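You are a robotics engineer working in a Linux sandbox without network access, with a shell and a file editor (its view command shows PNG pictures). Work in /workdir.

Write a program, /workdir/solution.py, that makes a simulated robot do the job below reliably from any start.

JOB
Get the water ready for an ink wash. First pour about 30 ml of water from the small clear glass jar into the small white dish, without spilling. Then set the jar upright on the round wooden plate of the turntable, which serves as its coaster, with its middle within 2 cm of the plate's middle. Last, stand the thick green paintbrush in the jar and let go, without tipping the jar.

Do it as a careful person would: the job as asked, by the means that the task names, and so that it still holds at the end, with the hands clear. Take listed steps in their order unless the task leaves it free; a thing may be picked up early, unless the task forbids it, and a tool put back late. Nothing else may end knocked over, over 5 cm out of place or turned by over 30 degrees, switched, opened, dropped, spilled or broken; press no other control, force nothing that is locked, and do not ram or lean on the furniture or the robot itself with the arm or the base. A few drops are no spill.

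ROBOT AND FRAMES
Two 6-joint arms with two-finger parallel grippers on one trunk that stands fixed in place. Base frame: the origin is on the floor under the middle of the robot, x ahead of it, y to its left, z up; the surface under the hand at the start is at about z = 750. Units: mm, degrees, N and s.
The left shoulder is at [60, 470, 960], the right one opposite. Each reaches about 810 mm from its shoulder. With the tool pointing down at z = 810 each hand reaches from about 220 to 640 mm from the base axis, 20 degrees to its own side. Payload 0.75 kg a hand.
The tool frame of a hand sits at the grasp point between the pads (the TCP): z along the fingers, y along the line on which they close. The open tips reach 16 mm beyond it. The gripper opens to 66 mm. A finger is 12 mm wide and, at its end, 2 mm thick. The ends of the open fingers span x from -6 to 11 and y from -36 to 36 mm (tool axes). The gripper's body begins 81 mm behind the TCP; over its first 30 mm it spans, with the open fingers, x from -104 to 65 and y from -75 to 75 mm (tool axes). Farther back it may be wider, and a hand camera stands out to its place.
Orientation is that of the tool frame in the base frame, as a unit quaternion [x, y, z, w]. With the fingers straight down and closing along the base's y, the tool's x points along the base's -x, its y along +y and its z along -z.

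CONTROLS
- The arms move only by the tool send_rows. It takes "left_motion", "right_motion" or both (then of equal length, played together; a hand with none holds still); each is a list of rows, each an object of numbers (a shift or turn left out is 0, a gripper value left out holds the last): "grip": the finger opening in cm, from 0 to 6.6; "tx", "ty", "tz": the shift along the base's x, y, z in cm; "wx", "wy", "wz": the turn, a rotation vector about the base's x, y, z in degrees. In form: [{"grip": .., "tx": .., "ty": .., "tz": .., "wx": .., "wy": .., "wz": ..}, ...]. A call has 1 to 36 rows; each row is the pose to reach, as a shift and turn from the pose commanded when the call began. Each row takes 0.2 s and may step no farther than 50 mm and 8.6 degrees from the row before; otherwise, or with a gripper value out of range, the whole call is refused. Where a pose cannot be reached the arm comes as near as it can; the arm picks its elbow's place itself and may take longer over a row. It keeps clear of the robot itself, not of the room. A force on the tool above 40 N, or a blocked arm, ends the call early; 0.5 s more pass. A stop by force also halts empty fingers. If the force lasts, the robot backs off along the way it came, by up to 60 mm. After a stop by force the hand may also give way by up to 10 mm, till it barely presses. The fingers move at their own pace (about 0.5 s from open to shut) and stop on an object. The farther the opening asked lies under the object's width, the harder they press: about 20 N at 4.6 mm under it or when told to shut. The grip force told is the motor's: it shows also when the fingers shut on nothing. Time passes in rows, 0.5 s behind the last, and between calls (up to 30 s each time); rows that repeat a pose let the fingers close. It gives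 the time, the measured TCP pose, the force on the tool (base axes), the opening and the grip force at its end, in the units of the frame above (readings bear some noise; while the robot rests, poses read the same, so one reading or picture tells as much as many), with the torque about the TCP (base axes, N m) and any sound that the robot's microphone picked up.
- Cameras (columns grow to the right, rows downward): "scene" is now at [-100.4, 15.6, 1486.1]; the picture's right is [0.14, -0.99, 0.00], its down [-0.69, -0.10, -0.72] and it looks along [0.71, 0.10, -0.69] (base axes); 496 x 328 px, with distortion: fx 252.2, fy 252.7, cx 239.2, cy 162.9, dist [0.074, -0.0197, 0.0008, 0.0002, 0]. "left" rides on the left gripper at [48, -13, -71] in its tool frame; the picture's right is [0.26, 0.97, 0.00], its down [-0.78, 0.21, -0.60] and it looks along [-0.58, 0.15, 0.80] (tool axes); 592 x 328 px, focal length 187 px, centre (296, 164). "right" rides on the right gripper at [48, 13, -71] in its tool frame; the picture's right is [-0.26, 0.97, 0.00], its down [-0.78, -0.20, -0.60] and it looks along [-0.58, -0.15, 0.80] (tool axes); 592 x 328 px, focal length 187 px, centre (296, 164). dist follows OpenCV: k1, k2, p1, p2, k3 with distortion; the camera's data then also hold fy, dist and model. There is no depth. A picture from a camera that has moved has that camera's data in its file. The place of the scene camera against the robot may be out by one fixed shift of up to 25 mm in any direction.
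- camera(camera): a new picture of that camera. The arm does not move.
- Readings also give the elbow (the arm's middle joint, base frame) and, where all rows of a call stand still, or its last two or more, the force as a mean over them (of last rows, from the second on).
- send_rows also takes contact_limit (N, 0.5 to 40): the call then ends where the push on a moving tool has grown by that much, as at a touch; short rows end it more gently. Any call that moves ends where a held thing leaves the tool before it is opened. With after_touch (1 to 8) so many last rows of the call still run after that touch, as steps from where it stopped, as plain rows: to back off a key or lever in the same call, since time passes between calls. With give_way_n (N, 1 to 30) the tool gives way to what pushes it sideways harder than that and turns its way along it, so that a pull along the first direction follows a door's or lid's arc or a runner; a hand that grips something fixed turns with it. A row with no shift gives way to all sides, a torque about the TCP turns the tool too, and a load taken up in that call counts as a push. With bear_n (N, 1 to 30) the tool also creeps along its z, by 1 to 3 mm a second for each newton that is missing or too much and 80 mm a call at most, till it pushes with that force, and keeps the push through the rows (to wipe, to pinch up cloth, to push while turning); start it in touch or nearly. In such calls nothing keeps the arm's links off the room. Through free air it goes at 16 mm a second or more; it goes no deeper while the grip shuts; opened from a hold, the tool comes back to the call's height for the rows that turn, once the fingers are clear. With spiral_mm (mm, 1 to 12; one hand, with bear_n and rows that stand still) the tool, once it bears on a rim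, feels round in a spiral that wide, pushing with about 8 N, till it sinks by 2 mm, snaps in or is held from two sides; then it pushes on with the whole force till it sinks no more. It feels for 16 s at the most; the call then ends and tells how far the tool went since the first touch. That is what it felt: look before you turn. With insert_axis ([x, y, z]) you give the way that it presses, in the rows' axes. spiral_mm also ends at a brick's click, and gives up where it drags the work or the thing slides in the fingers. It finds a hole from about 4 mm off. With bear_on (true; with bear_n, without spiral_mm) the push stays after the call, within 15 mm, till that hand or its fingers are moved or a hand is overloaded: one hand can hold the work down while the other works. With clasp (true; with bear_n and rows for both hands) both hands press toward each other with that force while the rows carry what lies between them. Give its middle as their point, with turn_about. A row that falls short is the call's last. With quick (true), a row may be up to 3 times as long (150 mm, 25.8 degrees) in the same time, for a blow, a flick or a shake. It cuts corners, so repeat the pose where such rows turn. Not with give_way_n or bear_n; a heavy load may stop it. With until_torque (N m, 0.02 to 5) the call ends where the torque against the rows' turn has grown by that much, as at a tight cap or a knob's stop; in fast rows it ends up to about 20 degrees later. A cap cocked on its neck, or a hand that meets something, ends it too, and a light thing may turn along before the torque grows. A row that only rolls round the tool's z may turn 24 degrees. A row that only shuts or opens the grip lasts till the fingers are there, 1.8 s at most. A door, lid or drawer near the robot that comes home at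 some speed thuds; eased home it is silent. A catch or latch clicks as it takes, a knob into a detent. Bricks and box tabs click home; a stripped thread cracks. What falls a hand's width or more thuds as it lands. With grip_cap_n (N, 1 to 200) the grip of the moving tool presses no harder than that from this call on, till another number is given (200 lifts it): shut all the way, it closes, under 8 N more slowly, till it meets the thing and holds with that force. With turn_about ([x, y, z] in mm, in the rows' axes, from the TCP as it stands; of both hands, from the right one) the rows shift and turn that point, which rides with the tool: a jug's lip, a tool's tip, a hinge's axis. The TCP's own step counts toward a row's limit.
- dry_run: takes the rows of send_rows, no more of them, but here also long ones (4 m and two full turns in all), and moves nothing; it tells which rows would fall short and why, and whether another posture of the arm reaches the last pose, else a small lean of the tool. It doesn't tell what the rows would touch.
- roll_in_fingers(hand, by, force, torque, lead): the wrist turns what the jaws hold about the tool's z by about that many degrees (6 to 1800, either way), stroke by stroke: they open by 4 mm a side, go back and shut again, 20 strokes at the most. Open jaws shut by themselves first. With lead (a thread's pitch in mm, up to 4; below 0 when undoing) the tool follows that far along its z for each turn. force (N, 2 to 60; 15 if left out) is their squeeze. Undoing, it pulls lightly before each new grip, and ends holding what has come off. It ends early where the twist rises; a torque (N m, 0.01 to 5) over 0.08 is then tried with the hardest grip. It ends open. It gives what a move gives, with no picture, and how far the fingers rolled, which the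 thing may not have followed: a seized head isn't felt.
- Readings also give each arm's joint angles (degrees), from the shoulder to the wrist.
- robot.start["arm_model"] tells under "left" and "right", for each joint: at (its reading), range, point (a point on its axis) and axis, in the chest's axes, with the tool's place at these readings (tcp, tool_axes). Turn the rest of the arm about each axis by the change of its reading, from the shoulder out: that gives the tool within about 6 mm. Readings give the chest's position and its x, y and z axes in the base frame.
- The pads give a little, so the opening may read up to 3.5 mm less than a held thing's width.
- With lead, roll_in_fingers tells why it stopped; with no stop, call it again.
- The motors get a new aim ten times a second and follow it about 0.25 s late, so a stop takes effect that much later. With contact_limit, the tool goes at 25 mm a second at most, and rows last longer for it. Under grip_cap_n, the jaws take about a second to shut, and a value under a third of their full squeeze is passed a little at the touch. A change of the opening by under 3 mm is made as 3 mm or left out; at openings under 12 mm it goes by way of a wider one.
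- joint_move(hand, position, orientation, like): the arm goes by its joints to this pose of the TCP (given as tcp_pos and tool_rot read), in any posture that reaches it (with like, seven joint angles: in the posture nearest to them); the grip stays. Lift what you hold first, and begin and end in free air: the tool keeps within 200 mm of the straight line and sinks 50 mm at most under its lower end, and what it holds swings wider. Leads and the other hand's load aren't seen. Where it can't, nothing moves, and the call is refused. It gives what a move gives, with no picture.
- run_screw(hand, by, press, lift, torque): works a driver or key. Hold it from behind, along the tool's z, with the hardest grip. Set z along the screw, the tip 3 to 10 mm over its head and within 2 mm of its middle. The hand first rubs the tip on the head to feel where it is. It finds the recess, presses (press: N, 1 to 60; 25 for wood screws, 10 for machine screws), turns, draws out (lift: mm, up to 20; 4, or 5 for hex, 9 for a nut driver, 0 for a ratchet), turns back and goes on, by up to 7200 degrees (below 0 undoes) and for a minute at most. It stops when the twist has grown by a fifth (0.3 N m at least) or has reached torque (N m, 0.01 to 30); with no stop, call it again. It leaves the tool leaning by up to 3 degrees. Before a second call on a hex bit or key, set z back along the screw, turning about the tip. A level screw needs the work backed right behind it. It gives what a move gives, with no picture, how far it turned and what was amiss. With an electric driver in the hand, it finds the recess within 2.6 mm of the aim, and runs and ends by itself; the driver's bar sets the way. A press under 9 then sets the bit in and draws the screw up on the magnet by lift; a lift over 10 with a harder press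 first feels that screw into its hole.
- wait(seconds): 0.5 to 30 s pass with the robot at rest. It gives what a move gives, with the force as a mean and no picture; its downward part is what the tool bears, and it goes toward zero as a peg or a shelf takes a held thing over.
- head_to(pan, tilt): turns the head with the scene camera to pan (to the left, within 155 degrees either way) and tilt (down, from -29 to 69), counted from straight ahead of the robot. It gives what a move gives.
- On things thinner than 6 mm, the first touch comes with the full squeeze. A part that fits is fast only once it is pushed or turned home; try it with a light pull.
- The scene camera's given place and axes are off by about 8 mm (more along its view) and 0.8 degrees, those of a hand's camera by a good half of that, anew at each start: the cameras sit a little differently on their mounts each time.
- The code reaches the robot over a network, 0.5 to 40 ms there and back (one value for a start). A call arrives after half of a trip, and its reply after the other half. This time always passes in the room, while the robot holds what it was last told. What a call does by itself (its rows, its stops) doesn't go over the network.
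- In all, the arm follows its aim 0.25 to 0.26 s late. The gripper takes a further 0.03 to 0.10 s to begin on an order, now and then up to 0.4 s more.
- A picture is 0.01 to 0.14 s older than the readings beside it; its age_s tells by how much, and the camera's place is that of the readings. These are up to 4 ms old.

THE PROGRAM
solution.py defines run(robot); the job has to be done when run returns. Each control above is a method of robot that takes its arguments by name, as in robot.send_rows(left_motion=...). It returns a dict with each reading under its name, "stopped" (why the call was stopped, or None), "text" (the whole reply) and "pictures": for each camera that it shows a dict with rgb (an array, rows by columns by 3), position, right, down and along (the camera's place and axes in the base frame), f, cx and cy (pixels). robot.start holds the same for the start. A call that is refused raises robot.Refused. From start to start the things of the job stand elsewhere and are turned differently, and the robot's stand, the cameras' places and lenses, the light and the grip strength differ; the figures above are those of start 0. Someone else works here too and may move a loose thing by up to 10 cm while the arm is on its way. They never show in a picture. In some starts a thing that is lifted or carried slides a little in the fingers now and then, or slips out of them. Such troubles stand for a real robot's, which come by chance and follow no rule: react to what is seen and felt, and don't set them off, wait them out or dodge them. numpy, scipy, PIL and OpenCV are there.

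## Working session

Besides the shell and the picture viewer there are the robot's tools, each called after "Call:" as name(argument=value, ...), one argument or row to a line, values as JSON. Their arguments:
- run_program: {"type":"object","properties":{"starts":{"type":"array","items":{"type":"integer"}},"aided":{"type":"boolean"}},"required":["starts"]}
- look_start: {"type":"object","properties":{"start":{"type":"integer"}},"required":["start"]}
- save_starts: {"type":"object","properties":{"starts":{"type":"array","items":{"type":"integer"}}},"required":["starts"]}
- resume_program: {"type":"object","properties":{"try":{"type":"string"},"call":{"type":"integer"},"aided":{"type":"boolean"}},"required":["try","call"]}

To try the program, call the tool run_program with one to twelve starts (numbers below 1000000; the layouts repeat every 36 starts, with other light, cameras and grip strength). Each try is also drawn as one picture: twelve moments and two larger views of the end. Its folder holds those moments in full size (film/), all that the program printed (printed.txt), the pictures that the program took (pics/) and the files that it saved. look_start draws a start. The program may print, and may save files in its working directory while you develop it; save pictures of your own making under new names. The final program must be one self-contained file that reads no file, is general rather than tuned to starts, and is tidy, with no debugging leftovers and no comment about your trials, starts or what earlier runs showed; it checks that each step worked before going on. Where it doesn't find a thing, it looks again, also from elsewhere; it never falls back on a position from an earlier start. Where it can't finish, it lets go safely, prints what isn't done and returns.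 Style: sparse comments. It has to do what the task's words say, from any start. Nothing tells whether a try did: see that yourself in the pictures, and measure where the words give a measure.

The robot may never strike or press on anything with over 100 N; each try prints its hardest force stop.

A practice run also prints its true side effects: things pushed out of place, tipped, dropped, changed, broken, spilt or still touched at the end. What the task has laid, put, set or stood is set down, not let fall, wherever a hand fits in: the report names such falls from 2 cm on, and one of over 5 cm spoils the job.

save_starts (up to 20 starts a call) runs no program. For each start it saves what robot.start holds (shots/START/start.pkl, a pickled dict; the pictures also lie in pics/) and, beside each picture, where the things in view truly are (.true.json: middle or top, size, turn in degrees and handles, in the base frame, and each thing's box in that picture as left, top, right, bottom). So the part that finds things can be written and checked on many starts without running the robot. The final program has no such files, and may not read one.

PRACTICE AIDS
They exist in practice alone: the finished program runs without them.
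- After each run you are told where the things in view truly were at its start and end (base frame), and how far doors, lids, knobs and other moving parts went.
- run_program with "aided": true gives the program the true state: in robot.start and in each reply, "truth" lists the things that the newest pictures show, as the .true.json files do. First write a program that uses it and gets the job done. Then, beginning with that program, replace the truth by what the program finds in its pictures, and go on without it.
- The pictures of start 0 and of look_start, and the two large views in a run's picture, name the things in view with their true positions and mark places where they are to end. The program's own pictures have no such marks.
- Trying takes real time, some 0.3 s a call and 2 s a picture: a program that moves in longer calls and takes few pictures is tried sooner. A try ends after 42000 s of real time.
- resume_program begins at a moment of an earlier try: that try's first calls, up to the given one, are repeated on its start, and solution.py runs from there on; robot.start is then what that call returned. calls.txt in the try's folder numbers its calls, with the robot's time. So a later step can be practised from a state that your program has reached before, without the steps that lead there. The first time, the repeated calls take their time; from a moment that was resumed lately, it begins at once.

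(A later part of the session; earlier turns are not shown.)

```bash
cd /workdir && cat mk.sh && wc -l p/*.py && cat p/a_arm.py p/b_view.py
```

```text
#!/bin/sh
cd /workdir; cat p/a_arm.py p/b_view.py p/c_ring.py p/d_brush.py p/e_job.py p/${1:-x_run}.py p/z_spy.py > solution.py; python3 -m py_compile solution.py
  199 p/a_arm.py
  104 p/b_view.py
  143 p/c_ring.py
   55 p/d_brush.py
  571 p/e_job.py
  226 p/old_d_jar.py
   22 p/x_data1.py
    8 p/x_data2.py
    7 p/x_pour.py
   15 p/x_run.py
   48 p/z_spy.py
 1398 total
"""Pour water from the jar into the dish, set the jar on the turntable, stand the brush in it.

Lengths are in mm, angles in degrees, volumes in ml.
"""
from collections import namedtuple

import cv2
import numpy as np
from scipy.optimize import least_squares
from scipy.spatial.transform import Rotation

UP = np.array([0.0, 0.0, 1.0])
TABLE = 750.0


class Failed(Exception):
    pass


def vec(*values):
    return np.array(values, float)


def norm(v):
    return float(np.linalg.norm(v))


def unit(v):
    return np.asarray(v, float) / norm(v)


def flat(v):
    return vec(v[0], v[1], 0)


def sin(angle):
    return np.sin(np.radians(angle))


def cos(angle):
    return np.cos(np.radians(angle))


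def turn(rotvec):
    return Rotation.from_rotvec(np.radians(rotvec)).as_matrix()


def rotvec(matrix):
    return np.degrees(Rotation.from_matrix(matrix).as_rotvec())


def swing(a, b):
    """Rotation vector of the shortest turn from direction a to direction b."""
    axis = np.cross(a, b)
    return axis / (norm(axis) + 1e-12) * np.degrees(np.arctan2(norm(axis), a @ b))


def axes(z, x):
    z = unit(z)
    x = unit(x - z * (x @ z))
    return np.stack([x, np.cross(z, x), z], 1)


class Arm:
    JOINTS = [0, 1, 3, 4, 5, 6]
    # How far friction holds each joint behind its command.
    LAG = vec(0.15, 1.25, 0.6, 0.25, 0.25, 0.25)

    def __init__(self, robot, name, readings):
        self.robot, self.name, self.readings = robot, name, readings
        self.side = 1 if name == "left" else -1
        model, chest = robot.start["arm_model"][name], vec(*robot.start["chest position"])
        self.zero, self.limits, points, spins = (
            np.array(model[key], float)[self.JOINTS] for key in ("at", "range", "point", "axis"))
        self.points = points + chest
        self.spins = spins / np.linalg.norm(spins, axis=1)[:, None]
        self.tool = model["tcp"] + chest, turn(rotvec(np.transpose(model["tool_axes"])))
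        self.shoulder = chest + vec(60, 470 * self.side, 0)
        self.heading = np.zeros(6)
        self.mounts = []
        # What the camera has shown of the readings' errors: in each joint, and in height besides.
        self.offsets, self.doubt, self.lift = np.zeros(6), np.diag(vec(0, 1, 1, 3, 2, 2) ** 2), np.zeros(3)

    def read(self, key):
        return np.array(self.readings[f"{self.name}_{key}"], float)

    def joints(self):
        return self.read("joint angles")[self.JOINTS] + self.offsets

    def pose(self):
        (p0, R0, _, _), (p, R, _, _) = self.forward(self.joints() - self.offsets), self.forward(self.joints())
        return self.read("tcp_pos") + p - p0 + self.lift, R @ R0.T @ Rotation.from_quat(self.read("tool_rot")).as_matrix()

    def level(self, sight, top):
        """Learn from this sight of a level circle at height `top`. Gives its centre."""
        before, (_, _, points, spins) = self.pose(), self.forward(self.joints())
        effect = np.c_[spins[:, :2], np.radians(np.cross(spins, sight.centre - points)[:, 2])].T
        miss = np.r_[swing(sight.normal, UP)[:2], top - (sight.centre - self.lift)[2]]
        gain = self.doubt @ effect.T @ np.linalg.inv(effect @ self.doubt @ effect.T + np.diag(vec(0.7, 0.7, 4) ** 2))
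        self.offsets = self.offsets + gain @ miss
        self.doubt = self.doubt - gain @ effect @ self.doubt + np.diag(vec(0, 0.05, 0.05, 0.1, 0.1, 0.1) ** 2)
        p, R = self.pose()
        return self.level_height(p + R @ before[1].T @ (sight.centre - before[0]), top)

    def level_height(self, centre, top):
        self.lift = self.lift + UP * (top - centre[2])
        return vec(*centre[:2], top)

    def width(self):
        return float(self.read("gripper_width"))

    def forward(self, joints):
        R, t, points, spins = np.eye(3), np.zeros(3), [], []
        for point, spin, step in zip(self.points, self.spins, turn(self.spins * (joints - self.zero)[:, None])):
            points.append(R @ point + t)
            spins.append(R @ spin)
            R, t = R @ step, t + R @ (point - step @ point)
        return R @ self.tool[0] + t, R @ self.tool[1], np.array(points), np.array(spins)

    def inverse(self, p, R, joints=None):
        joints, p = self.joints() if joints is None else joints, p - self.lift
        for _ in range(80):
            at, S, points, spins = self.forward(joints)
            miss = np.r_[p - at, 200 * np.radians(rotvec(R @ S.T))]
            if norm(miss) < 0.05:
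                break
            J = np.r_[np.cross(spins, at - points).T, 200 * spins.T]
            step = np.degrees(J.T @ np.linalg.solve(J @ J.T + 25 * np.eye(6), miss))
            joints = np.clip(joints + step * min(1, 15 / np.abs(step).max()), *self.limits.T)
        return joints

    def reaches(self, p, R):
        return norm(p - 200 * R[:, 2] - self.shoulder) < 568

    def follow(self, poses, grip=None, **options):
        """Play the poses, one a row, with each joint led by its lag. True if nothing stopped it."""
        joints = rest = self.inverse(*self.pose())
        p0, R0 = self.forward(joints - self.offsets + self.heading * self.LAG)[:2]
        rows = [np.zeros(6)]
        for p, R in poses:
            joints = self.inverse(p, R, joints)
            moves = np.abs(joints - rest) > 0.08
            self.heading = np.where(moves, np.sign(joints - rest), self.heading)
            rest = np.where(moves, joints, rest)
            p, R = self.forward(joints - self.offsets + self.heading * self.LAG)[:2]
            row = np.r_[p - p0, rotvec(R @ R0.T)]
            size = max(norm(row[:3] - rows[-1][:3]) / 48, norm(rotvec(turn(row[3:]) @ turn(-rows[-1][3:]))) / 8.3)
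            rows += list(np.linspace(rows[-1], row, int(size) + 2)[1:])
        motion = [dict(zip(("tx", "ty", "tz", "wx", "wy", "wz"), map(float, row / vec(10, 10, 10, 1, 1, 1))))
                  for row in rows[1:]]
        if grip is not None:
            motion[0]["grip"] = grip / 10
        reply = self.robot.send_rows(**{f"{self.name}_motion": motion}, **options)
        self.readings.update(reply)
        if reply["stopped"]:
            self.heading = np.zeros(6)
        return not reply["stopped"]

    def move(self, p=None, R=None, grip=None, step=35, spin=6, hold=0, about=np.zeros(3), **options):
        """Carry the tool point `about` along a straight line, by `step` mm and `spin` degrees a row."""
        p0, R0 = self.pose()
        p, R = p0 if p is None else p, R0 if R is None else R
        twist = rotvec(R @ R0.T)
        count = int(max(norm(p - p0) / step, norm(twist) / spin)) + 1
        poses = []
        for part in np.r_[np.arange(1, count + 1) / count, np.ones(hold)]:
            S = turn(twist * part) @ R0
            poses.append(((1 - part) * (p0 + R0 @ about) + part * (p + R @ about) - S @ about, S))
        return all(self.follow(poses[i:i + 24], grip, **options) for i in range(0, len(poses), 24))

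    def settle(self, p, R, within=2.0, **options):
        """Move, and make up for what the soft joints have missed."""
        for _ in range(3):
            if not self.move(p, R, **options):
                return False
            if norm(self.pose()[0] - p) < within:
                break
        return True

    def outward(self, point):
        return unit(flat(point - self.shoulder))

    def leaning(self, point, lean):
        """Tool axes for fingers that point down and, by `lean`, away from the shoulder."""
        out = self.outward(point)
        return axes(out * sin(lean) - UP * cos(lean), -out)

    def viewpoint(self, point, distance, lean=15, yaw=0):
        """A pose that shows the point in the part of the picture which the fingers leave free."""
        for lean in range(lean, 76, 5):
            R = turn(yaw * UP) @ self.leaning(point, lean)
            p = point - R @ (vec(48, -13 * self.side, -71) + distance * unit([-0.22, 0.05 * self.side, 1]))
            if self.reaches(p, R):
                break
        return p, R

    def picture(self):
        return self.robot.camera(camera=self.name)["pictures"][self.name]["rgb"]


FOCUS, CENTRE = 187.3, vec(295.5, 163.5)
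# A finger's two tip corners, a point on each of its long edges and its bulging root,
# in tool axes, with y counted from its inner face.
FINGER = np.array([[8.3, 0.6, 16.8], [-1.3, 0, 15.2], [17.5, 21.7, -30], [-21, 5.4, -40],
                   [25, 32, -46], [14, 32, -52], [20, 24, -69], [34, 9, -60], [-23, 11, -107]])


def sample(image, pixels):
    places = pixels.reshape(-1, 2).astype(np.float32)
    padded = np.resize(places, (len(places) // 1024 + 1, 1024, 2))
    values = cv2.remap(image, padded, None, cv2.INTER_LINEAR, borderMode=cv2.BORDER_REPLICATE)
    return values.reshape(-1, *image.shape[2:])[:len(places)].reshape(pixels.shape[:-1] + image.shape[2:])


def peaks(scores, steps):
    """Place and height of the best score in each row."""
    best = np.clip(scores.argmax(-1), 1, len(steps) - 2)
    a, b, c = (np.take_along_axis(scores, best[..., None] + i, -1)[..., 0] for i in (-1, 0, 1))
    return steps[best] + np.clip((a - c) / 2 / np.minimum(a - 2 * b + c, -1e-9), -1, 1) * (steps[1] - steps[0]), b


def fingers(width):
    finger = FINGER + vec(0, width / 2, 0)
    return finger, finger * vec(1, -1, 1)


class View:
    """A hand camera's picture. Its places are those that the arm's readings give them from this pose."""

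    def __init__(self, arm, rgb=None):
        self.arm = arm
        self.rgb = (arm.picture() if rgb is None else rgb).astype(np.float32)
        self.grey = np.log(self.rgb.mean(2) + 15)
        self.blue = np.log(self.rgb[..., 2] + 15)
        self.red = np.log(self.rgb[..., 0] + 15)
        self.tint = self.blue - self.red
        self.tcp, self.tool = arm.pose()
        if arm.width() > 27 and len(arm.mounts) < 7:
            arm.mounts.append(self.find_mount())
        self.place(np.median(arm.mounts, 0))

    def place(self, mount):
        side = self.arm.side
        camera = axes(vec(-0.5765, 0.1535 * side, 0.8025), vec(0.2565 * side, 0.9665, 0))
        self.eye = self.tcp + self.tool @ (vec(48, -13 * side, -71) + mount[:3])
        self.axes = self.tool @ turn(mount[3:]) @ camera
        self.free = np.ones(self.grey.shape, np.float32)
        for finger in fingers(self.arm.width()):
            outline = np.int32(self.pixels(self.tcp + finger @ self.tool.T).round())
            for part in (outline[:4], outline[2:]):
                cv2.fillConvexPoly(self.free, cv2.convexHull(part), 0)
        self.free = cv2.erode(self.free, np.ones((7, 7)), borderValue=0)

    def pixels(self, points):
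        local = (points - self.eye) @ self.axes
        return FOCUS * local[..., :2] / np.maximum(local[..., 2:], 1) + CENTRE

    def shows(self, points):
        """Which points are in the picture and not behind a finger."""
        pixels, local = self.pixels(points), (points - self.tcp) @ self.tool
        in_front = (local[..., 0] > 12) & (np.linalg.norm(local, axis=-1) < 70) & (np.abs(pixels - CENTRE) < CENTRE).all(-1)
        return in_front | (sample(self.free, pixels) > 0.5)

    def rays(self, pixels):
        return np.concatenate([(pixels - CENTRE) / FOCUS, np.ones_like(pixels[..., :1])], -1) @ self.axes.T

    def across(self, points, along, outward):
        """Pixels of points on a line, and the line's normals there."""
        pixels = self.pixels(points)
        normals = (self.pixels(points + 0.1 * along) - pixels)[..., ::-1] * vec(1, -1)
        normals *= np.sign(np.sum(normals * (self.pixels(points + 0.1 * outward) - pixels), -1, keepdims=True))
        return pixels, normals / (np.linalg.norm(normals, axis=-1, keepdims=True) + 1e-12)

    def find_mount(self):
        """How the camera sits on the hand, from the outline of the open fingers."""
        edges = [(f[i] + part * (f[j] - f[i]), f[j] - f[i], f[i] + f[j] - 2 * f[:4].mean(0))
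                 for f in fingers(self.arm.width())
                 for i, j, parts in ((0, 1, (0.25, 0.75, 5)), (0, 2, (0.063, 0.47, 14)), (1, 3, (0.06, 0.6, 14)))
                 for part in np.linspace(*parts)]
        points, along, outward = np.transpose(edges, (1, 0, 2)) @ self.tool.T
        points = points + self.tcp
        self.place(np.zeros(6))
        normals = self.across(points, along, outward)[1]
        centre = self.eye

        def drawn(mount):
            moved = (points - centre - self.tool @ mount[:3]) @ self.tool @ turn(mount[3:]) @ self.tool.T
            return self.pixels(centre + moved)

        shifts = np.mgrid[-16:17, -12:13, -15:16:3].reshape(3, -1).T
        pixels = self.pixels(points - (shifts @ self.tool.T)[:, None])
        contrast = sample(self.grey, pixels + 2 * normals) - sample(self.grey, pixels - 2 * normals)
        mount = np.r_[shifts[np.clip(contrast, -0.5, 0.5).mean(1).argmax()], 0, 0, 0].astype(float)
        for reach in (4, 2.5):
            steps = np.arange(-reach, reach + 0.1, 0.5)
            pixels = drawn(mount)[:, None] + steps[:, None] * normals[:, None]
            light = self.rgb.mean(2)
            offsets, strength = peaks(sample(light, pixels + normals[:, None]) - sample(light, pixels - normals[:, None]), steps)
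            found = drawn(mount) + offsets[:, None] * normals
            mount = least_squares(lambda m: np.r_[np.sum((drawn(m) - found) * normals, 1)[strength > 8], 1.5 * m[3:]],
                                  mount, loss="soft_l1", f_scale=0.4).x
        return mount
```

```bash
cd /workdir && cat p/c_ring.py p/d_brush.py
```

```text
def circles(centres, normals, radius, count):
    """Points round the circles, counterclockwise about their normals."""
    u = np.cross(normals, vec(0.6, 0.8, 0))
    u /= np.linalg.norm(u, axis=-1, keepdims=True)
    angles = np.arange(count)[:, None] * 360 / count
    spokes = cos(angles) * u[..., None, :] + sin(angles) * np.cross(normals, u)[..., None, :]
    return centres[..., None, :] + np.asarray(radius)[..., None, None] * spokes


def outline(view, points):
    """Pixels of closed curves seen from above, their outward normals and which of them show."""
    pixels = view.pixels(points)
    normals = (np.roll(pixels, -1, -2) - np.roll(pixels, 1, -2))[..., ::-1] * vec(-1, 1)
    return pixels, normals / (np.linalg.norm(normals, axis=-1, keepdims=True) + 1e-9), view.shows(points)


def scores(view, cue, points):
    pixels, normals, shown = outline(view, points)
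    total = np.sum(np.clip(cue(view, pixels, normals), -0.3, 1) * shown, -1)
    return total / np.maximum(shown.sum(-1), 0.6 * points.shape[-2])


def trace(view, cue, points, reach):
    """Find a curve near these points. Gives its misses for other points, and how many could show."""
    pixels, normals, shown = outline(view, points)
    steps = np.arange(-reach, reach + 0.1, 0.5)
    offsets, strength = peaks(cue(view, pixels[:, None] + steps[:, None] * normals[:, None], normals[:, None]), steps)
    found, good = pixels + offsets[:, None] * normals, shown & (strength > 0.5)
    return lambda others: np.sum((view.pixels(others) - found) * normals, 1)[good], max(shown.sum(), 0.6 * len(points))


def softened(misses):
    return np.sign(misses) * np.sqrt(np.log1p((misses / 0.7) ** 2))


def dark_line(view, pixels, normals):
    beside = np.minimum(sample(view.grey, pixels + 3 * normals), sample(view.grey, pixels - 3 * normals))
    return (beside - sample(view.grey, pixels)) / 0.12


def white_inside(view, pixels, normals):
    inside, outside, beyond = (sample(view.blue, pixels + step * normals) for step in (-1.5, 1.5, 6))
    white = sample(view.tint, pixels - 3 * normals) > -0.25
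    return np.minimum(inside - outside, 2 * (inside - beyond)) * white / 0.35


def light_inside(view, pixels, normals):
    return (sample(view.grey, pixels - 2 * normals) - sample(view.grey, pixels + 2 * normals)) / 0.1


def water_inside(view, pixels, normals):
    """Water is darker in red, or bluer, than what lies round it."""
    total = 0
    for image in (-view.red, view.tint):
        inner, inside, outside = (sample(image, pixels + step * normals) for step in (-5, -1.25, 1.25))
        total = total + np.maximum(np.minimum(inside - outside, 2 * (inner - outside)), 0)
    return total / 0.11


Sight = namedtuple("Sight", "centre normal seen depth wet")


class Round:
    """A kind of thing that is known by the circle at its top, and by the edge of the water in it."""

    def __init__(self, name, radius, height, cue, water_cue=None, bore=None):
        self.name, self.radius, self.height, self.cue = name, radius, height, cue
        self.water_cue, self.bore = water_cue, bore

    def water(self, centre, normal, depth, count=96, up=None):
        middle = centre - np.multiply.outer(depth, normal)
        points = circles(middle, normal, np.interp(depth, *self.bore), count)
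        return points if up is None else points - ((points - middle[..., None, :]) @ up / (normal @ up))[..., None] * normal

    def volume(self, depth):
        depths = np.linspace(depth, self.bore[0][-1], 50)
        return np.pi * np.mean(np.interp(depths, *self.bore) ** 2) * (depths[-1] - depth) / 1000

    def fit(self, view, centre, normal, expected=UP, tilt=3.0, depth=None, pinched=False):
        """Fit the rim, and with a `depth` the water too. A pinched thing has its wall at the outer pad."""
        cues = [self.cue] if depth is None else [self.cue, self.water_cue]

        def curves(x):
            normal = turn(x[3:6]) @ expected
            return [circles(x[:3], normal, self.radius, 96)] + [self.water(x[:3], normal, d, up=UP if pinched else None) for d in x[6:]]

        def misses(x):
            return [miss(points) for (miss, _), points in zip(traces, curves(x))]

        def priors(x):
            inward = view.tool[:, 1] * view.arm.side
            off_pad = ((curves(x)[0] - view.tcp) @ inward).min() + view.arm.width() / 2 + 0.4 if pinched else 0
            return np.r_[x[3:6] / tilt, (x[:3] - centre) / 30, 1.5 * off_pad]

        x = np.r_[centre, swing(expected, normal), [] if depth is None else depth]
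        for reach in (5, 3, 2) if depth is None else (3, 2):
            traces = [trace(view, cue, points, reach) for cue, points in zip(cues, curves(x))]
            x = least_squares(lambda x: np.r_[softened(np.concatenate(misses(x))), priors(x)], x, max_nfev=15).x
        seen = [np.sum(np.abs(miss) < 1) / count for miss, (_, count) in zip(misses(x), traces)]
        return Sight(x[:3], turn(x[3:6]) @ expected, seen[0], *((x[6], seen[1]) if len(cues) > 1 else (None, 0)))

    def follow(self, view, centre, normal, shifts, pivot=np.zeros(3), turns=np.zeros((1, 3)), **options):
        """The best sight near this one, among these shifts and these turns about the pivot."""
        guesses = []
        for R in turn(turns):
            centres = pivot + R @ (centre - pivot) + shifts
            merit = scores(view, self.cue, circles(centres, R @ normal, self.radius, int(self.radius)))
            guesses.append((merit.max(), centres[merit.argmax()], R @ normal))
        guesses.sort(key=lambda guess: -guess[0])
        return max((self.fit(view, c, n, normal, **options) for _, c, n in guesses[:3]), key=lambda s: s.seen)

    def gauge(self, view, sight, depths=None, pinched=False):
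        """The sight with the water's depth below the rim."""
        depths = np.arange(self.bore[0][0], self.bore[0][-1], 0.5) if depths is None else depths
        merit = scores(view, self.water_cue, self.water(sight.centre, sight.normal, depths, 64, UP if pinched else None))
        return self.fit(view, sight.centre, sight.normal, sight.normal, depth=depths[merit.argmax()], pinched=pinched)

    def find(self, view, near=None, within=400, floor=TABLE):
        """The likeliest sights of the thing standing upright on `floor`."""
        top = floor + self.height
        near = vec(480, 50, top) if near is None else vec(*near[:2], top)
        grid = np.arange(-within, within, 1 + max(view.eye[2] - top, 60) / 130 * (self.radius / 30) ** 0.5)
        places = near + np.stack(np.meshgrid(grid, grid, [0]), -1).reshape(-1, 3)
        u, v = view.pixels(places).T
        reach = min(420 + self.radius, (view.eye[2] - top) / sin(20))
        places = places[(u > 0) & (u < 592) & (v > -10) & (v < 260) & (places[:, 0] < 790)
                        & (np.linalg.norm(places - view.eye, axis=1) < reach)]
        if not len(places):
            return []
        layers = [view.eye + (places - view.eye) * scale for scale in (0.88, 0.92, 0.96, 1, 1.04, 1.08, 1.13)]
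        merit = np.concatenate([scores(view, self.cue, circles(layer, UP, self.radius, 32)) for layer in layers])
        centres, sights = np.concatenate(layers), []
        for _ in range(4):
            best = centres[merit.argmax()]
            merit[np.linalg.norm(view.pixels(centres) - view.pixels(best), axis=1) < 4] = -1
            sights.append(self.fit(view, best, UP))
        return [s for s in sights if s.normal[2] > cos(9) and abs(s.centre[2] - top) < 40]


JAR = Round("jar", 30, 87, dark_line, water_inside, ([14, 72], [33.7, 33.7]))
DISH = Round("dish", 44.5, 27, white_inside, water_inside, ([6, 15, 18.5, 21.3], [38.6, 33.6, 30, 24]))
PLATE = Round("plate", 108, 44, light_inside)


# The brush, measured from the tip of its bristles.
FERRULE_END = 53
Brush = namedtuple("Brush", "tip along")


def is_green(view, points):
    red, green, blue = np.moveaxis(view.rgb + 8, 2, 0)
    return sample(np.minimum(green / red - 1.12, green / blue - 1.05) * view.free, view.pixels(points)) > 0


def green_bars(view, origin, u, v):
    """The slim green patches, laid on a plane through `origin`: their middle, direction and spread along it."""
    plane = origin + u[:, None] + v
    count, labels = cv2.connectedComponents(np.uint8(is_green(view, plane)))
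    for label in range(1, count):
        spot = plane[labels == label]
        if len(spot) > 150:
            middle = spot.mean(0)
            along, across = np.linalg.svd(spot - middle, full_matrices=False)[2][:2]
            if np.std(spot @ across) < 7:
                yield middle, along, (spot - middle) @ along


def lying_brush(view, near, within):
    """The brush that lies on the level plane through `near`, or None. Its handle is thick at the ferrule."""
    steps = np.arange(-within, within, 1.0)[:, None]
    for middle, along, spread in green_bars(view, near, steps * vec(1, 0, 0), steps * vec(0, 1, 0)):
        for way in (1, -1):
            first, last = np.percentile(way * spread, (0.3, 99.7))
            thick = np.sum(way * spread < first + 35) > 1.2 * np.sum(way * spread > last - 35)
            whole = view.shows(middle + np.outer((first - 8, last + 4), way * along)).all()
            if thick and whole and 105 < last - first < 165:
                return Brush(middle + (first - FERRULE_END) * way * along, way * along)
    return None


def brush_near(view, expected, sideways):
    """The brush near where it is expected, taken to be off only lengthwise and `sideways`, or None."""
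    found = []
    for middle, along, spread in green_bars(view, expected.tip + 105 * expected.along, np.arange(-70, 71.0)[:, None] * sideways,
                                            np.arange(-110, 111.0)[:, None] * expected.along):
        way = np.sign(along @ expected.along)
        first, last = np.percentile(way * spread, (0.5, 99.5))
        if last - first > 30 and way * along @ expected.along > cos(35):
            found.append(Brush(middle + (first - FERRULE_END) * way * along, way * along))
    return min(found, key=lambda brush: brush.tip @ expected.along, default=None)


def brush_stands(view, rim):
    """Whether a green handle rises out of the jar's mouth, leaning on its rim."""
    spokes = circles(np.zeros(3), UP, 1, 90)
    return any(is_green(view, rim + 22 * spokes + np.arange(10, 80, 4)[:, None, None] * (cos(lean) * UP + sin(lean) * spokes))
               .mean(0).max() > 0.7 for lean in range(10, 40, 3))
```

```bash
cd /workdir && sed -n 1,420p p/e_job.py
```

```text
PLATE_TOP = TABLE + PLATE.height
# Points on the jar's outside, from the middle of its rim, with z along its axis.
JAR_SKIN = np.concatenate([circles(-depth * UP, UP, 31 if depth < 12 else 35, 24) for depth in np.linspace(0, 87, 30)])
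MOUTH, ML_PER_MM = 28.3, 3.57
WANTED, ENOUGH = 30, 23
# A short, brisk dip keeps the water from running down the glass. It has to pass the level that is to remain.
DIP, OVERSHOOT = (0.3, 0.45, 0.6, 0.72, 0.83, 0.92, 1, 1, 0.4), 4.55
AHEAD, GAP, SIDE = -18, 2, 0
PINCH_LEAN, PINCH_FLARE, PINCH_DEPTH = 25, 15, 18
BRUSH_GRIP, BRUSH_SLANT = 125, 9
POURING, PLACING, STANDING = "pouring the water", "setting the jar on the plate", "standing the brush in the jar"


class Lost(Exception):
    """A thing is no longer where it was seen or held."""


def lattice(*ranges):
    """All sums of multiples of these vectors, each given with its greatest multiple."""
    counts = np.meshgrid(*(np.arange(-most, most + 1) for _, most in ranges))
    return sum(count.reshape(-1, 1) * step for count, (step, _) in zip(counts, ranges))


def square(step, most):
    return lattice(*((step * axis, most) for axis in np.eye(3)[:2]))


def cube(step, most):
    return lattice(*((step * axis, most) for axis in np.eye(3)))


def apart(a, b):
    return norm(flat(a - b))


def brim_tilt(depth):
    """The tilt at which water that stands `depth` below the jar's rim comes to its lip."""
    return np.degrees(np.arctan2(depth, MOUTH))


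# How the jar sits in a hand: the middle of its rim and its axis in tool axes, the fingers' opening, how well it showed.
Hold = namedtuple("Hold", "arm rim axis width seen")


class Job:
    def __init__(self, robot):
        readings = dict(robot.start)
        self.robot = robot
        self.left, self.right = Arm(robot, "left", readings), Arm(robot, "right", readings)
        self.done = set()
        self.places = {}
        self.dish_doubt = 0
        self.hold = None
        self.brush_rest = None
        self.brush_lifted = False
        self.first_depth = None
        self.dips = 0

    # Looking

    def park(self, arm):
        p, spot = arm.pose()[0], vec(300, 400 * arm.side, 1060)
        if p[2] < 960:
            arm.move(vec(*p[:2], 970))
        arm.move(spot, arm.leaning(spot, 15), 66)

    def ground(self, point):
        return PLATE_TOP if PLATE in self.places and apart(point, self.places[PLATE]) < PLATE.radius else TABLE

    def see(self, view, kind, near=None, within=400, least=0.62):
        floors = (TABLE, PLATE_TOP) if kind is JAR else (TABLE,)
        sights = [s for floor in floors for s in kind.find(view, near, within, floor) if s.seen > least]
        sight = max(sights, key=lambda s: s.seen, default=None)
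        say('see', kind.name, view.arm.name, sight and (sight.centre, swing(UP, sight.normal)[:2], round(sight.seen, 2))) #dbg
        return sight

    def note(self, arm, kind, sight):
        self.places[kind] = arm.level(sight, (self.ground(sight.centre) if kind is JAR else TABLE) + kind.height)
        return self.places[kind]

    def search(self, arm, kind, distance=200):
        """Look where the thing was, then all over the work area, and confirm it from close by."""
        sweep = [vec(x, y * arm.side, 800) for x, y in
                 ((430, 230), (530, 90), (370, 60), (470, -80), (570, 280), (330, 330), (640, 120), (470, 420))]
        for spot in ([self.places[kind]] if kind in self.places else []) + sweep:
            arm.move(*arm.viewpoint(spot, 300), 66)
            view = View(arm)
            for other in (JAR, DISH, PLATE):
                glimpse = other is not kind and other not in self.places and self.see(view, other)
                if glimpse:
                    self.places[other] = glimpse.centre
            sight = self.see(view, kind)
            if sight:
                arm.move(*arm.viewpoint(sight.centre, distance))
                view = View(arm)
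                sight = self.see(view, kind, sight.centre, 130)
            if sight and sight.seen > 0.7:
                self.note(arm, kind, sight)
                return view, sight
        raise Failed(f"the {kind.name} is not to be seen")

    # Moving with care

    def go(self, arm, p, R, **options):
        """Move with a load. A stop is tried once more, unless the fingers are empty."""
        for _ in range(2):
            if arm.settle(p, R, **options) and arm.width() > 1.5:
                return
            if arm.width() < 1.5:
                break
        raise Lost

    def touch_down(self, arm, p, R, give):
        """Lower the tool to p and on, till the soft arm stays `give` mm behind its command."""
        self.go(arm, p + 6 * UP, R, within=2.5, step=6, spin=2)
        behind = 0
        while behind < give:
            aim = arm.pose()[0] - 4 * UP
            if aim[2] < p[2] - 25:
                raise Lost
            if not arm.move(aim, step=2):
                break
            behind = max(0, behind + arm.pose()[0][2] - aim[2] - 0.5)
        say('down', arm.pose()[0] - p, behind) #dbg

    def release(self, arm, opening=28):
        self.hold = self.brush_rest = None
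        arm.move(grip=opening, hold=2)
        p, R = arm.pose()
        arm.move(p - 70 * R[:, 2], step=10)

    # The jar

    def pinch_pose(self, arm, rim):
        """The jar is wider than the hand, so its wall is pinched, along the slope from neck to shoulder."""
        out = arm.outward(rim)
        flare = turn(-arm.side * PINCH_FLARE * out)
        for lean in range(PINCH_LEAN, 56, 3):
            R = flare @ arm.leaning(rim, lean)
            tips = rim - 30 * arm.side * np.cross(UP, out) + PINCH_DEPTH * flare @ (out * sin(lean) / cos(lean) / 2 - UP)
            p = tips - R @ vec(3.5, 0, 16)
            if arm.reaches(p, R) and arm.reaches(p - 100 * R[:, 2], R):
                return p, R
        raise Failed("the jar is out of reach")

    def approach_jar(self, arm):
        """Bring the fingers to just above the jar. Gives the water's depths below the rim, as gauged on the way."""
        rim, depths = self.places[JAR], []
        for back in (100, 70, 45):
            for _ in range(4):
                p, R = self.pinch_pose(arm, rim)
                arm.move(p - back * R[:, 2], R, 28, step=20)
                view = View(arm)
                sight = self.see(view, JAR, rim, 120)
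                if not sight:
                    raise Lost
                water = JAR.gauge(view, sight)
                say('water', water.depth, water.wet, swing(sight.normal, water.normal)) #dbg
                if water.wet > 0.5:
                    sight = water
                    depths.append(water.depth)
                before, rim = rim, self.note(arm, JAR, sight)
                if norm(rim - before) < back / 4:
                    break
            else:
                raise Lost
        return depths

    def take_jar(self, arm):
        rim = self.places[JAR]
        for _ in range(3):
            p, R = self.pinch_pose(arm, rim)
            arm.move(p, R, step=8)
            sight = JAR.follow(View(arm), rim, UP, cube(1.2, 10), tilt=8)
            if sight.seen < 0.4:
                raise Lost
            rim = sight.centre
            miss = self.pinch_pose(arm, rim)[0] - arm.pose()[0]
            say('in', sight.seen, miss, swing(UP, sight.normal), arm.lift[2], arm.offsets) #dbg
            if abs(miss @ R[:, 1]) < 4 and norm(miss) < 5 and abs(miss[2]) < 2:
                break
        p, R = arm.pose()
        self.hold = Hold(arm, (rim - p) @ R, UP @ R, 0, 1)
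        arm.move(grip=0, hold=4)
        self.watch_jar()
        self.go(arm, arm.pose()[0] + 14 * UP, None, within=6, step=5)
        self.watch_jar()
        self.check_grip(-1)

    def rim(self):
        p, R = self.hold.arm.pose()
        return p + R @ self.hold.rim

    def tilt(self):
        return norm(swing(UP, self.hold.arm.pose()[1] @ self.hold.axis))

    def watch_jar(self):
        """Measure anew how the jar sits in the fingers."""
        arm = self.hold.arm
        if arm.width() < 1.5:
            raise Lost
        view, (p, R) = View(arm), arm.pose()
        rim, axis, inward = self.rim(), R @ self.hold.axis, R[:, 1]
        sight = JAR.fit(view, rim, axis, axis, pinched=True)
        if sight.seen < 0.85 * self.hold.seen or abs(arm.width() - self.hold.width) > 0.25:
            out = np.cross(inward, axis)
            turns = lattice((4 * inward, 4), (3.5 * out, 4)) + 7 * arm.side * arm.outward(rim)
            shifts = lattice((1.7 * axis, 8), (2.2 * out, 3), (1.5 * inward, 1)) - 8 * axis
            slid = JAR.follow(view, rim, axis, shifts, p, turns, tilt=8, pinched=True)
            sight = slid if slid.seen > sight.seen + 0.05 else sight
        seen, water = sight.seen, JAR.gauge(view, sight, np.arange(33, 52, 0.5), pinched=True)
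        if water.wet > 0.45 and sight.normal[2] > cos(36):
            sight = water
        say('held', seen, (sight.centre - p) @ R, 'axis', sight.normal @ R * 57.3, 'tilt', norm(swing(UP, sight.normal)), 'w', arm.width(), 'wet', water.wet, water.depth, 'true', [SPY.truth.get('water jar', {}).get(k) for k in ('centre', 'tilt')]) #dbg
        self.hold = self.hold._replace(width=arm.width())
        if seen < 0.2:
            raise Lost
        self.hold = Hold(arm, (sight.centre - p) @ R, sight.normal @ R, arm.width(), seen)
        return view

    def check_grip(self, most):
        """The jar has to be taken anew once its rim has slid to `most` mm beyond the TCP."""
        if abs(self.hold.arm.width() - self.hold.width) > 0.15:
            self.watch_jar()
        if self.hold.rim[2] > most:
            say('slid too far') #dbg
            raise Lost

    def jar_pose(self, point, out, tilt=0.0, lip=False):
        """Tool pose that has the middle of the rim, or the lip, at this point; and the jar's skin then."""
        arm, rim, axis = self.hold[:3]
        jar = turn(-arm.side * tilt * out) @ axes(UP, out)
        R = jar @ axes(axis, np.cross(vec(0, 1, 0), axis)).T
        centre = point - lip * JAR.radius * arm.side * jar[:, 1]
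        return centre - R @ rim, R, centre + JAR_SKIN @ jar.T

    def upright_pose(self, spot, height):
        return self.jar_pose(vec(*spot[:2], height), self.hold.arm.outward(spot))[:2]

    def rise_needed(self, skin, margin):
        """How far the jar has to go up to clear table, dish and plate."""
        ground = np.full(len(skin), TABLE)
        for kind in (DISH, PLATE):
            over = np.linalg.norm((skin - self.places[kind])[:, :2], axis=1) < kind.radius + margin
            ground[over] = np.maximum(ground[over], TABLE + kind.height + 1)
        return np.max(ground - skin[:, 2])

    def carry(self, goal, most):
        """Take the jar upright to above the goal, no higher than the things on the way ask."""
        start = self.rim()
        height = 16 + max(self.rise_needed(flat(spot) + JAR_SKIN, 15) for spot in np.linspace(start, goal, 30))
        if apart(start, goal) > 30:
            height = max(height, TABLE + DISH.height + 10 + JAR.height)
        for spot in np.linspace(start, goal, int(apart(start, goal) / 120) + 2)[int(height < start[2] + 3):]:
            self.go(self.hold.arm, *self.upright_pose(spot, height), within=8, step=15, spin=3)
            self.check_grip(most)

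    def set_down(self, goal):
        arm = self.hold.arm
        self.touch_down(arm, *self.upright_pose(goal, self.ground(goal) + JAR.height), 6)
        self.places[JAR] = self.rim()
        say('put', [SPY.truth.get('water jar', {}).get(k) for k in ('centre', 'tilt')]) #dbg
        self.release(arm)

    def put_aside(self, near, most):
        """Set the jar down next to `near`, well clear of the dish and of the plate's edge."""
        plate = self.places[PLATE]
        spots = [spot for spot in near + square(6, 40)
                 if apart(spot, self.places[DISH]) > 104 + self.dish_doubt and not 55 < apart(spot, plate) < 165
                 and abs(spot[0] - plate[0]) < 112 and 340 < apart(spot, self.hold.arm.shoulder) < 660]
        goal = min(spots, key=lambda spot: apart(spot, near), default=near)
        self.carry(goal, most)
        self.set_down(goal)

    # Pouring

    def pour_pose(self, tilt, ahead, gap, margin=1):
        """The jar's lip is `ahead` of the dish's middle, and the jar `gap` above what it would touch."""
        out = self.left.outward(self.places[DISH])
        p, R, skin = self.jar_pose(self.places[DISH] + ahead * np.cross(UP, out) + SIDE * out, out, tilt, True)
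        return p + UP * (self.rise_needed(skin, margin) + gap), R

    def tilting(self, first, last):
        return [self.pour_pose(tilt, np.interp(tilt, (0, 28, 44), (-75, 0, AHEAD)), np.interp(tilt, (0, 28, 46), (30, 18, 8)), 12)
                for tilt in np.linspace(first, last, int(abs(last - first) / 2.5) + 2)]

    def watch_dish(self, reach):
        """Measure jar and dish in one picture. False if the dish does not show near its place."""
        arm, dish = self.left, self.places[DISH]
        sight = DISH.follow(self.watch_jar(), dish, UP, cube(2, reach // 2), tilt=0.02)
        say('dish', sight.seen, sight.centre - dish) #dbg
        if sight.seen > 0.4:
            self.places[DISH] = arm.level_height(sight.centre, TABLE + DISH.height)
        SPY.truth and say('  tilt', self.tilt(), SPY.truth['water jar']['tilt'], 'jar-dish error', self.rim() - 43 * arm.pose()[1] @ self.hold.axis - self.places[DISH] + 12.5 * UP - (vec(*SPY.truth['water jar']['centre']) - SPY.truth['mixing dish']['centre'])) #dbg
        self.check_grip(1)
        return sight.seen > 0.4

    def expect_dish(self):
        if not self.watch_dish(20):
            self.dish_doubt = 80
            raise Lost

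    def dip(self, depth, amount):
        """Pour this amount from the jar, whose water stands `depth` below its rim."""
        arm, dish = self.left, self.places[DISH]
        brim, peak = brim_tilt(depth), brim_tilt(depth + amount / ML_PER_MM) + OVERSHOOT
        self.carry(dish - 105 * np.cross(UP, arm.outward(dish)), 1)
        self.expect_dish()
        try:
            arm.follow(self.tilting(0, 28))
            self.expect_dish()
            arm.follow(self.tilting(28, brim - 10))
            self.watch_dish(6)
            self.go(arm, *self.pour_pose(brim - 6, AHEAD, GAP), step=4, spin=1.5)
            self.check_grip(1)
            say('ready', self.tilt(), SPY.truth.get('water jar', {}).get('tilt'), 'brim', brim, 'peak', peak, 'depth', depth, 'amount', amount) #dbg
            self.dips += 1
            tilts = [brim - 2] + [brim + part * (peak - brim) for part in DIP] + [brim - 4]
            arm.follow([self.pour_pose(tilt, AHEAD, GAP) for tilt in tilts] + self.tilting(brim - 10, 35))
            self.watch_jar()
        finally:
            if arm.width() > 1.5:
                arm.follow(self.tilting(min(self.tilt(), brim - 10), 0))

    def gauge_dish(self):
        """How much water the dish holds, or None if no water's edge shows in it."""
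        amounts = []
        for distance in (200, 170, 230):
            water = DISH.gauge(*self.search(self.left, DISH, distance))
            self.dish_doubt = 0
            if not self.dips:
                return 0
            say('GAUGE', water.wet, water.depth, DISH.volume(water.depth)) #dbg
            if water.wet > 0.75 and 4 < water.depth < 21:
                return DISH.volume(water.depth)
        return None

    def pour(self):
        arm = self.left
        self.park(self.right)
        if PLATE not in self.places or not self.dips:
            self.search(arm, PLATE, 300)
        while True:
            poured = self.gauge_dish()
            if poured is not None and poured >= ENOUGH:
                break
            if self.dips > 3:
                raise Failed("too little water has gone into the dish")
            self.search(arm, JAR)
            depths = self.approach_jar(arm)
            if not depths:
                raise Lost
            depth = np.median(depths)
            if not self.dips:
                self.first_depth = depth
            if poured is None:
                poured = (depth - self.first_depth) * ML_PER_MM
                if poured >= ENOUGH:
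                    break
            self.take_jar(arm)
            self.dip(depth, WANTED - poured)
            # Both hands reach this place.
            self.put_aside(self.places[PLATE] + vec(-101, 134, 0), 6)
        self.park(arm)

    # The jar on the plate

    def jar_offset(self):
        """How far the jar stands from the plate's middle, as one picture shows them both."""
        arm = self.right
        for distance in (300, 340, 320):
            arm.move(*arm.viewpoint(self.places[PLATE] + 30 * UP, distance), 66)
            view = View(arm)
            plate, jar = self.see(view, PLATE, self.places[PLATE], 120), self.see(view, JAR, self.places[PLATE], 120)
            if plate and jar:
                offset = flat(turn(swing(plate.normal, UP)) @ (jar.centre - plate.centre))
                self.note(arm, PLATE, plate)
                say('offset', offset, SPY.truth and vec(*SPY.truth['water jar']['centre']) - SPY.truth['turntable plate']['centre']) #dbg
                return offset
        raise Lost

    def place_jar(self):
        arm = self.right
        self.search(arm, JAR)
        self.search(arm, PLATE, 300)
        for _ in range(5):
            if self.ground(self.places[JAR]) > TABLE and norm(self.jar_offset()) < 13:
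                return
            self.approach_jar(arm)
            self.take_jar(arm)
            self.carry(self.places[PLATE], 6)
            plate = PLATE.follow(self.watch_jar(), self.places[PLATE], UP, square(2, 12), tilt=0.02)
            say('plate', plate.seen, plate.centre - self.places[PLATE], SPY.truth and self.rim() - plate.centre - vec(*SPY.truth['water jar']['centre']) + SPY.truth['turntable plate']['centre']) #dbg
            self.set_down(plate.centre if plate.seen > 0.3 and abs(plate.centre[2] - PLATE_TOP) < 6 else self.places[PLATE])
        raise Failed("the jar is off the plate's middle")

    # The brush

    def see_brush(self, near, within):
        brush = lying_brush(View(self.right), flat(near) + (self.ground(near) + 7) * UP, within)
        say('brush', brush and (brush.tip + 95 * brush.along, brush.along * 57.3), SPY.truth.get('ink brush', {}).get('centre')) #dbg
        return brush

    def search_brush(self):
        arm, plate = self.right, self.places[PLATE]
        for x, y in ((0, -150), (-100, -150), (80, -180), (0, -270), (-110, -270), (-150, 0), (-60, 160), (110, -20)):
            spot = vec(plate[0] + x, plate[1] + y, TABLE)
            arm.move(*arm.viewpoint(spot, 330), 66)
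            brush = self.see_brush(spot, 280)
            if brush:
                return brush
        raise Failed("the brush is not to be seen")

    def take_brush(self):
        arm, brush = self.right, self.search_brush()
        for height in (140, 85):
            for _ in range(3):
                before = brush.tip + BRUSH_GRIP * brush.along
```

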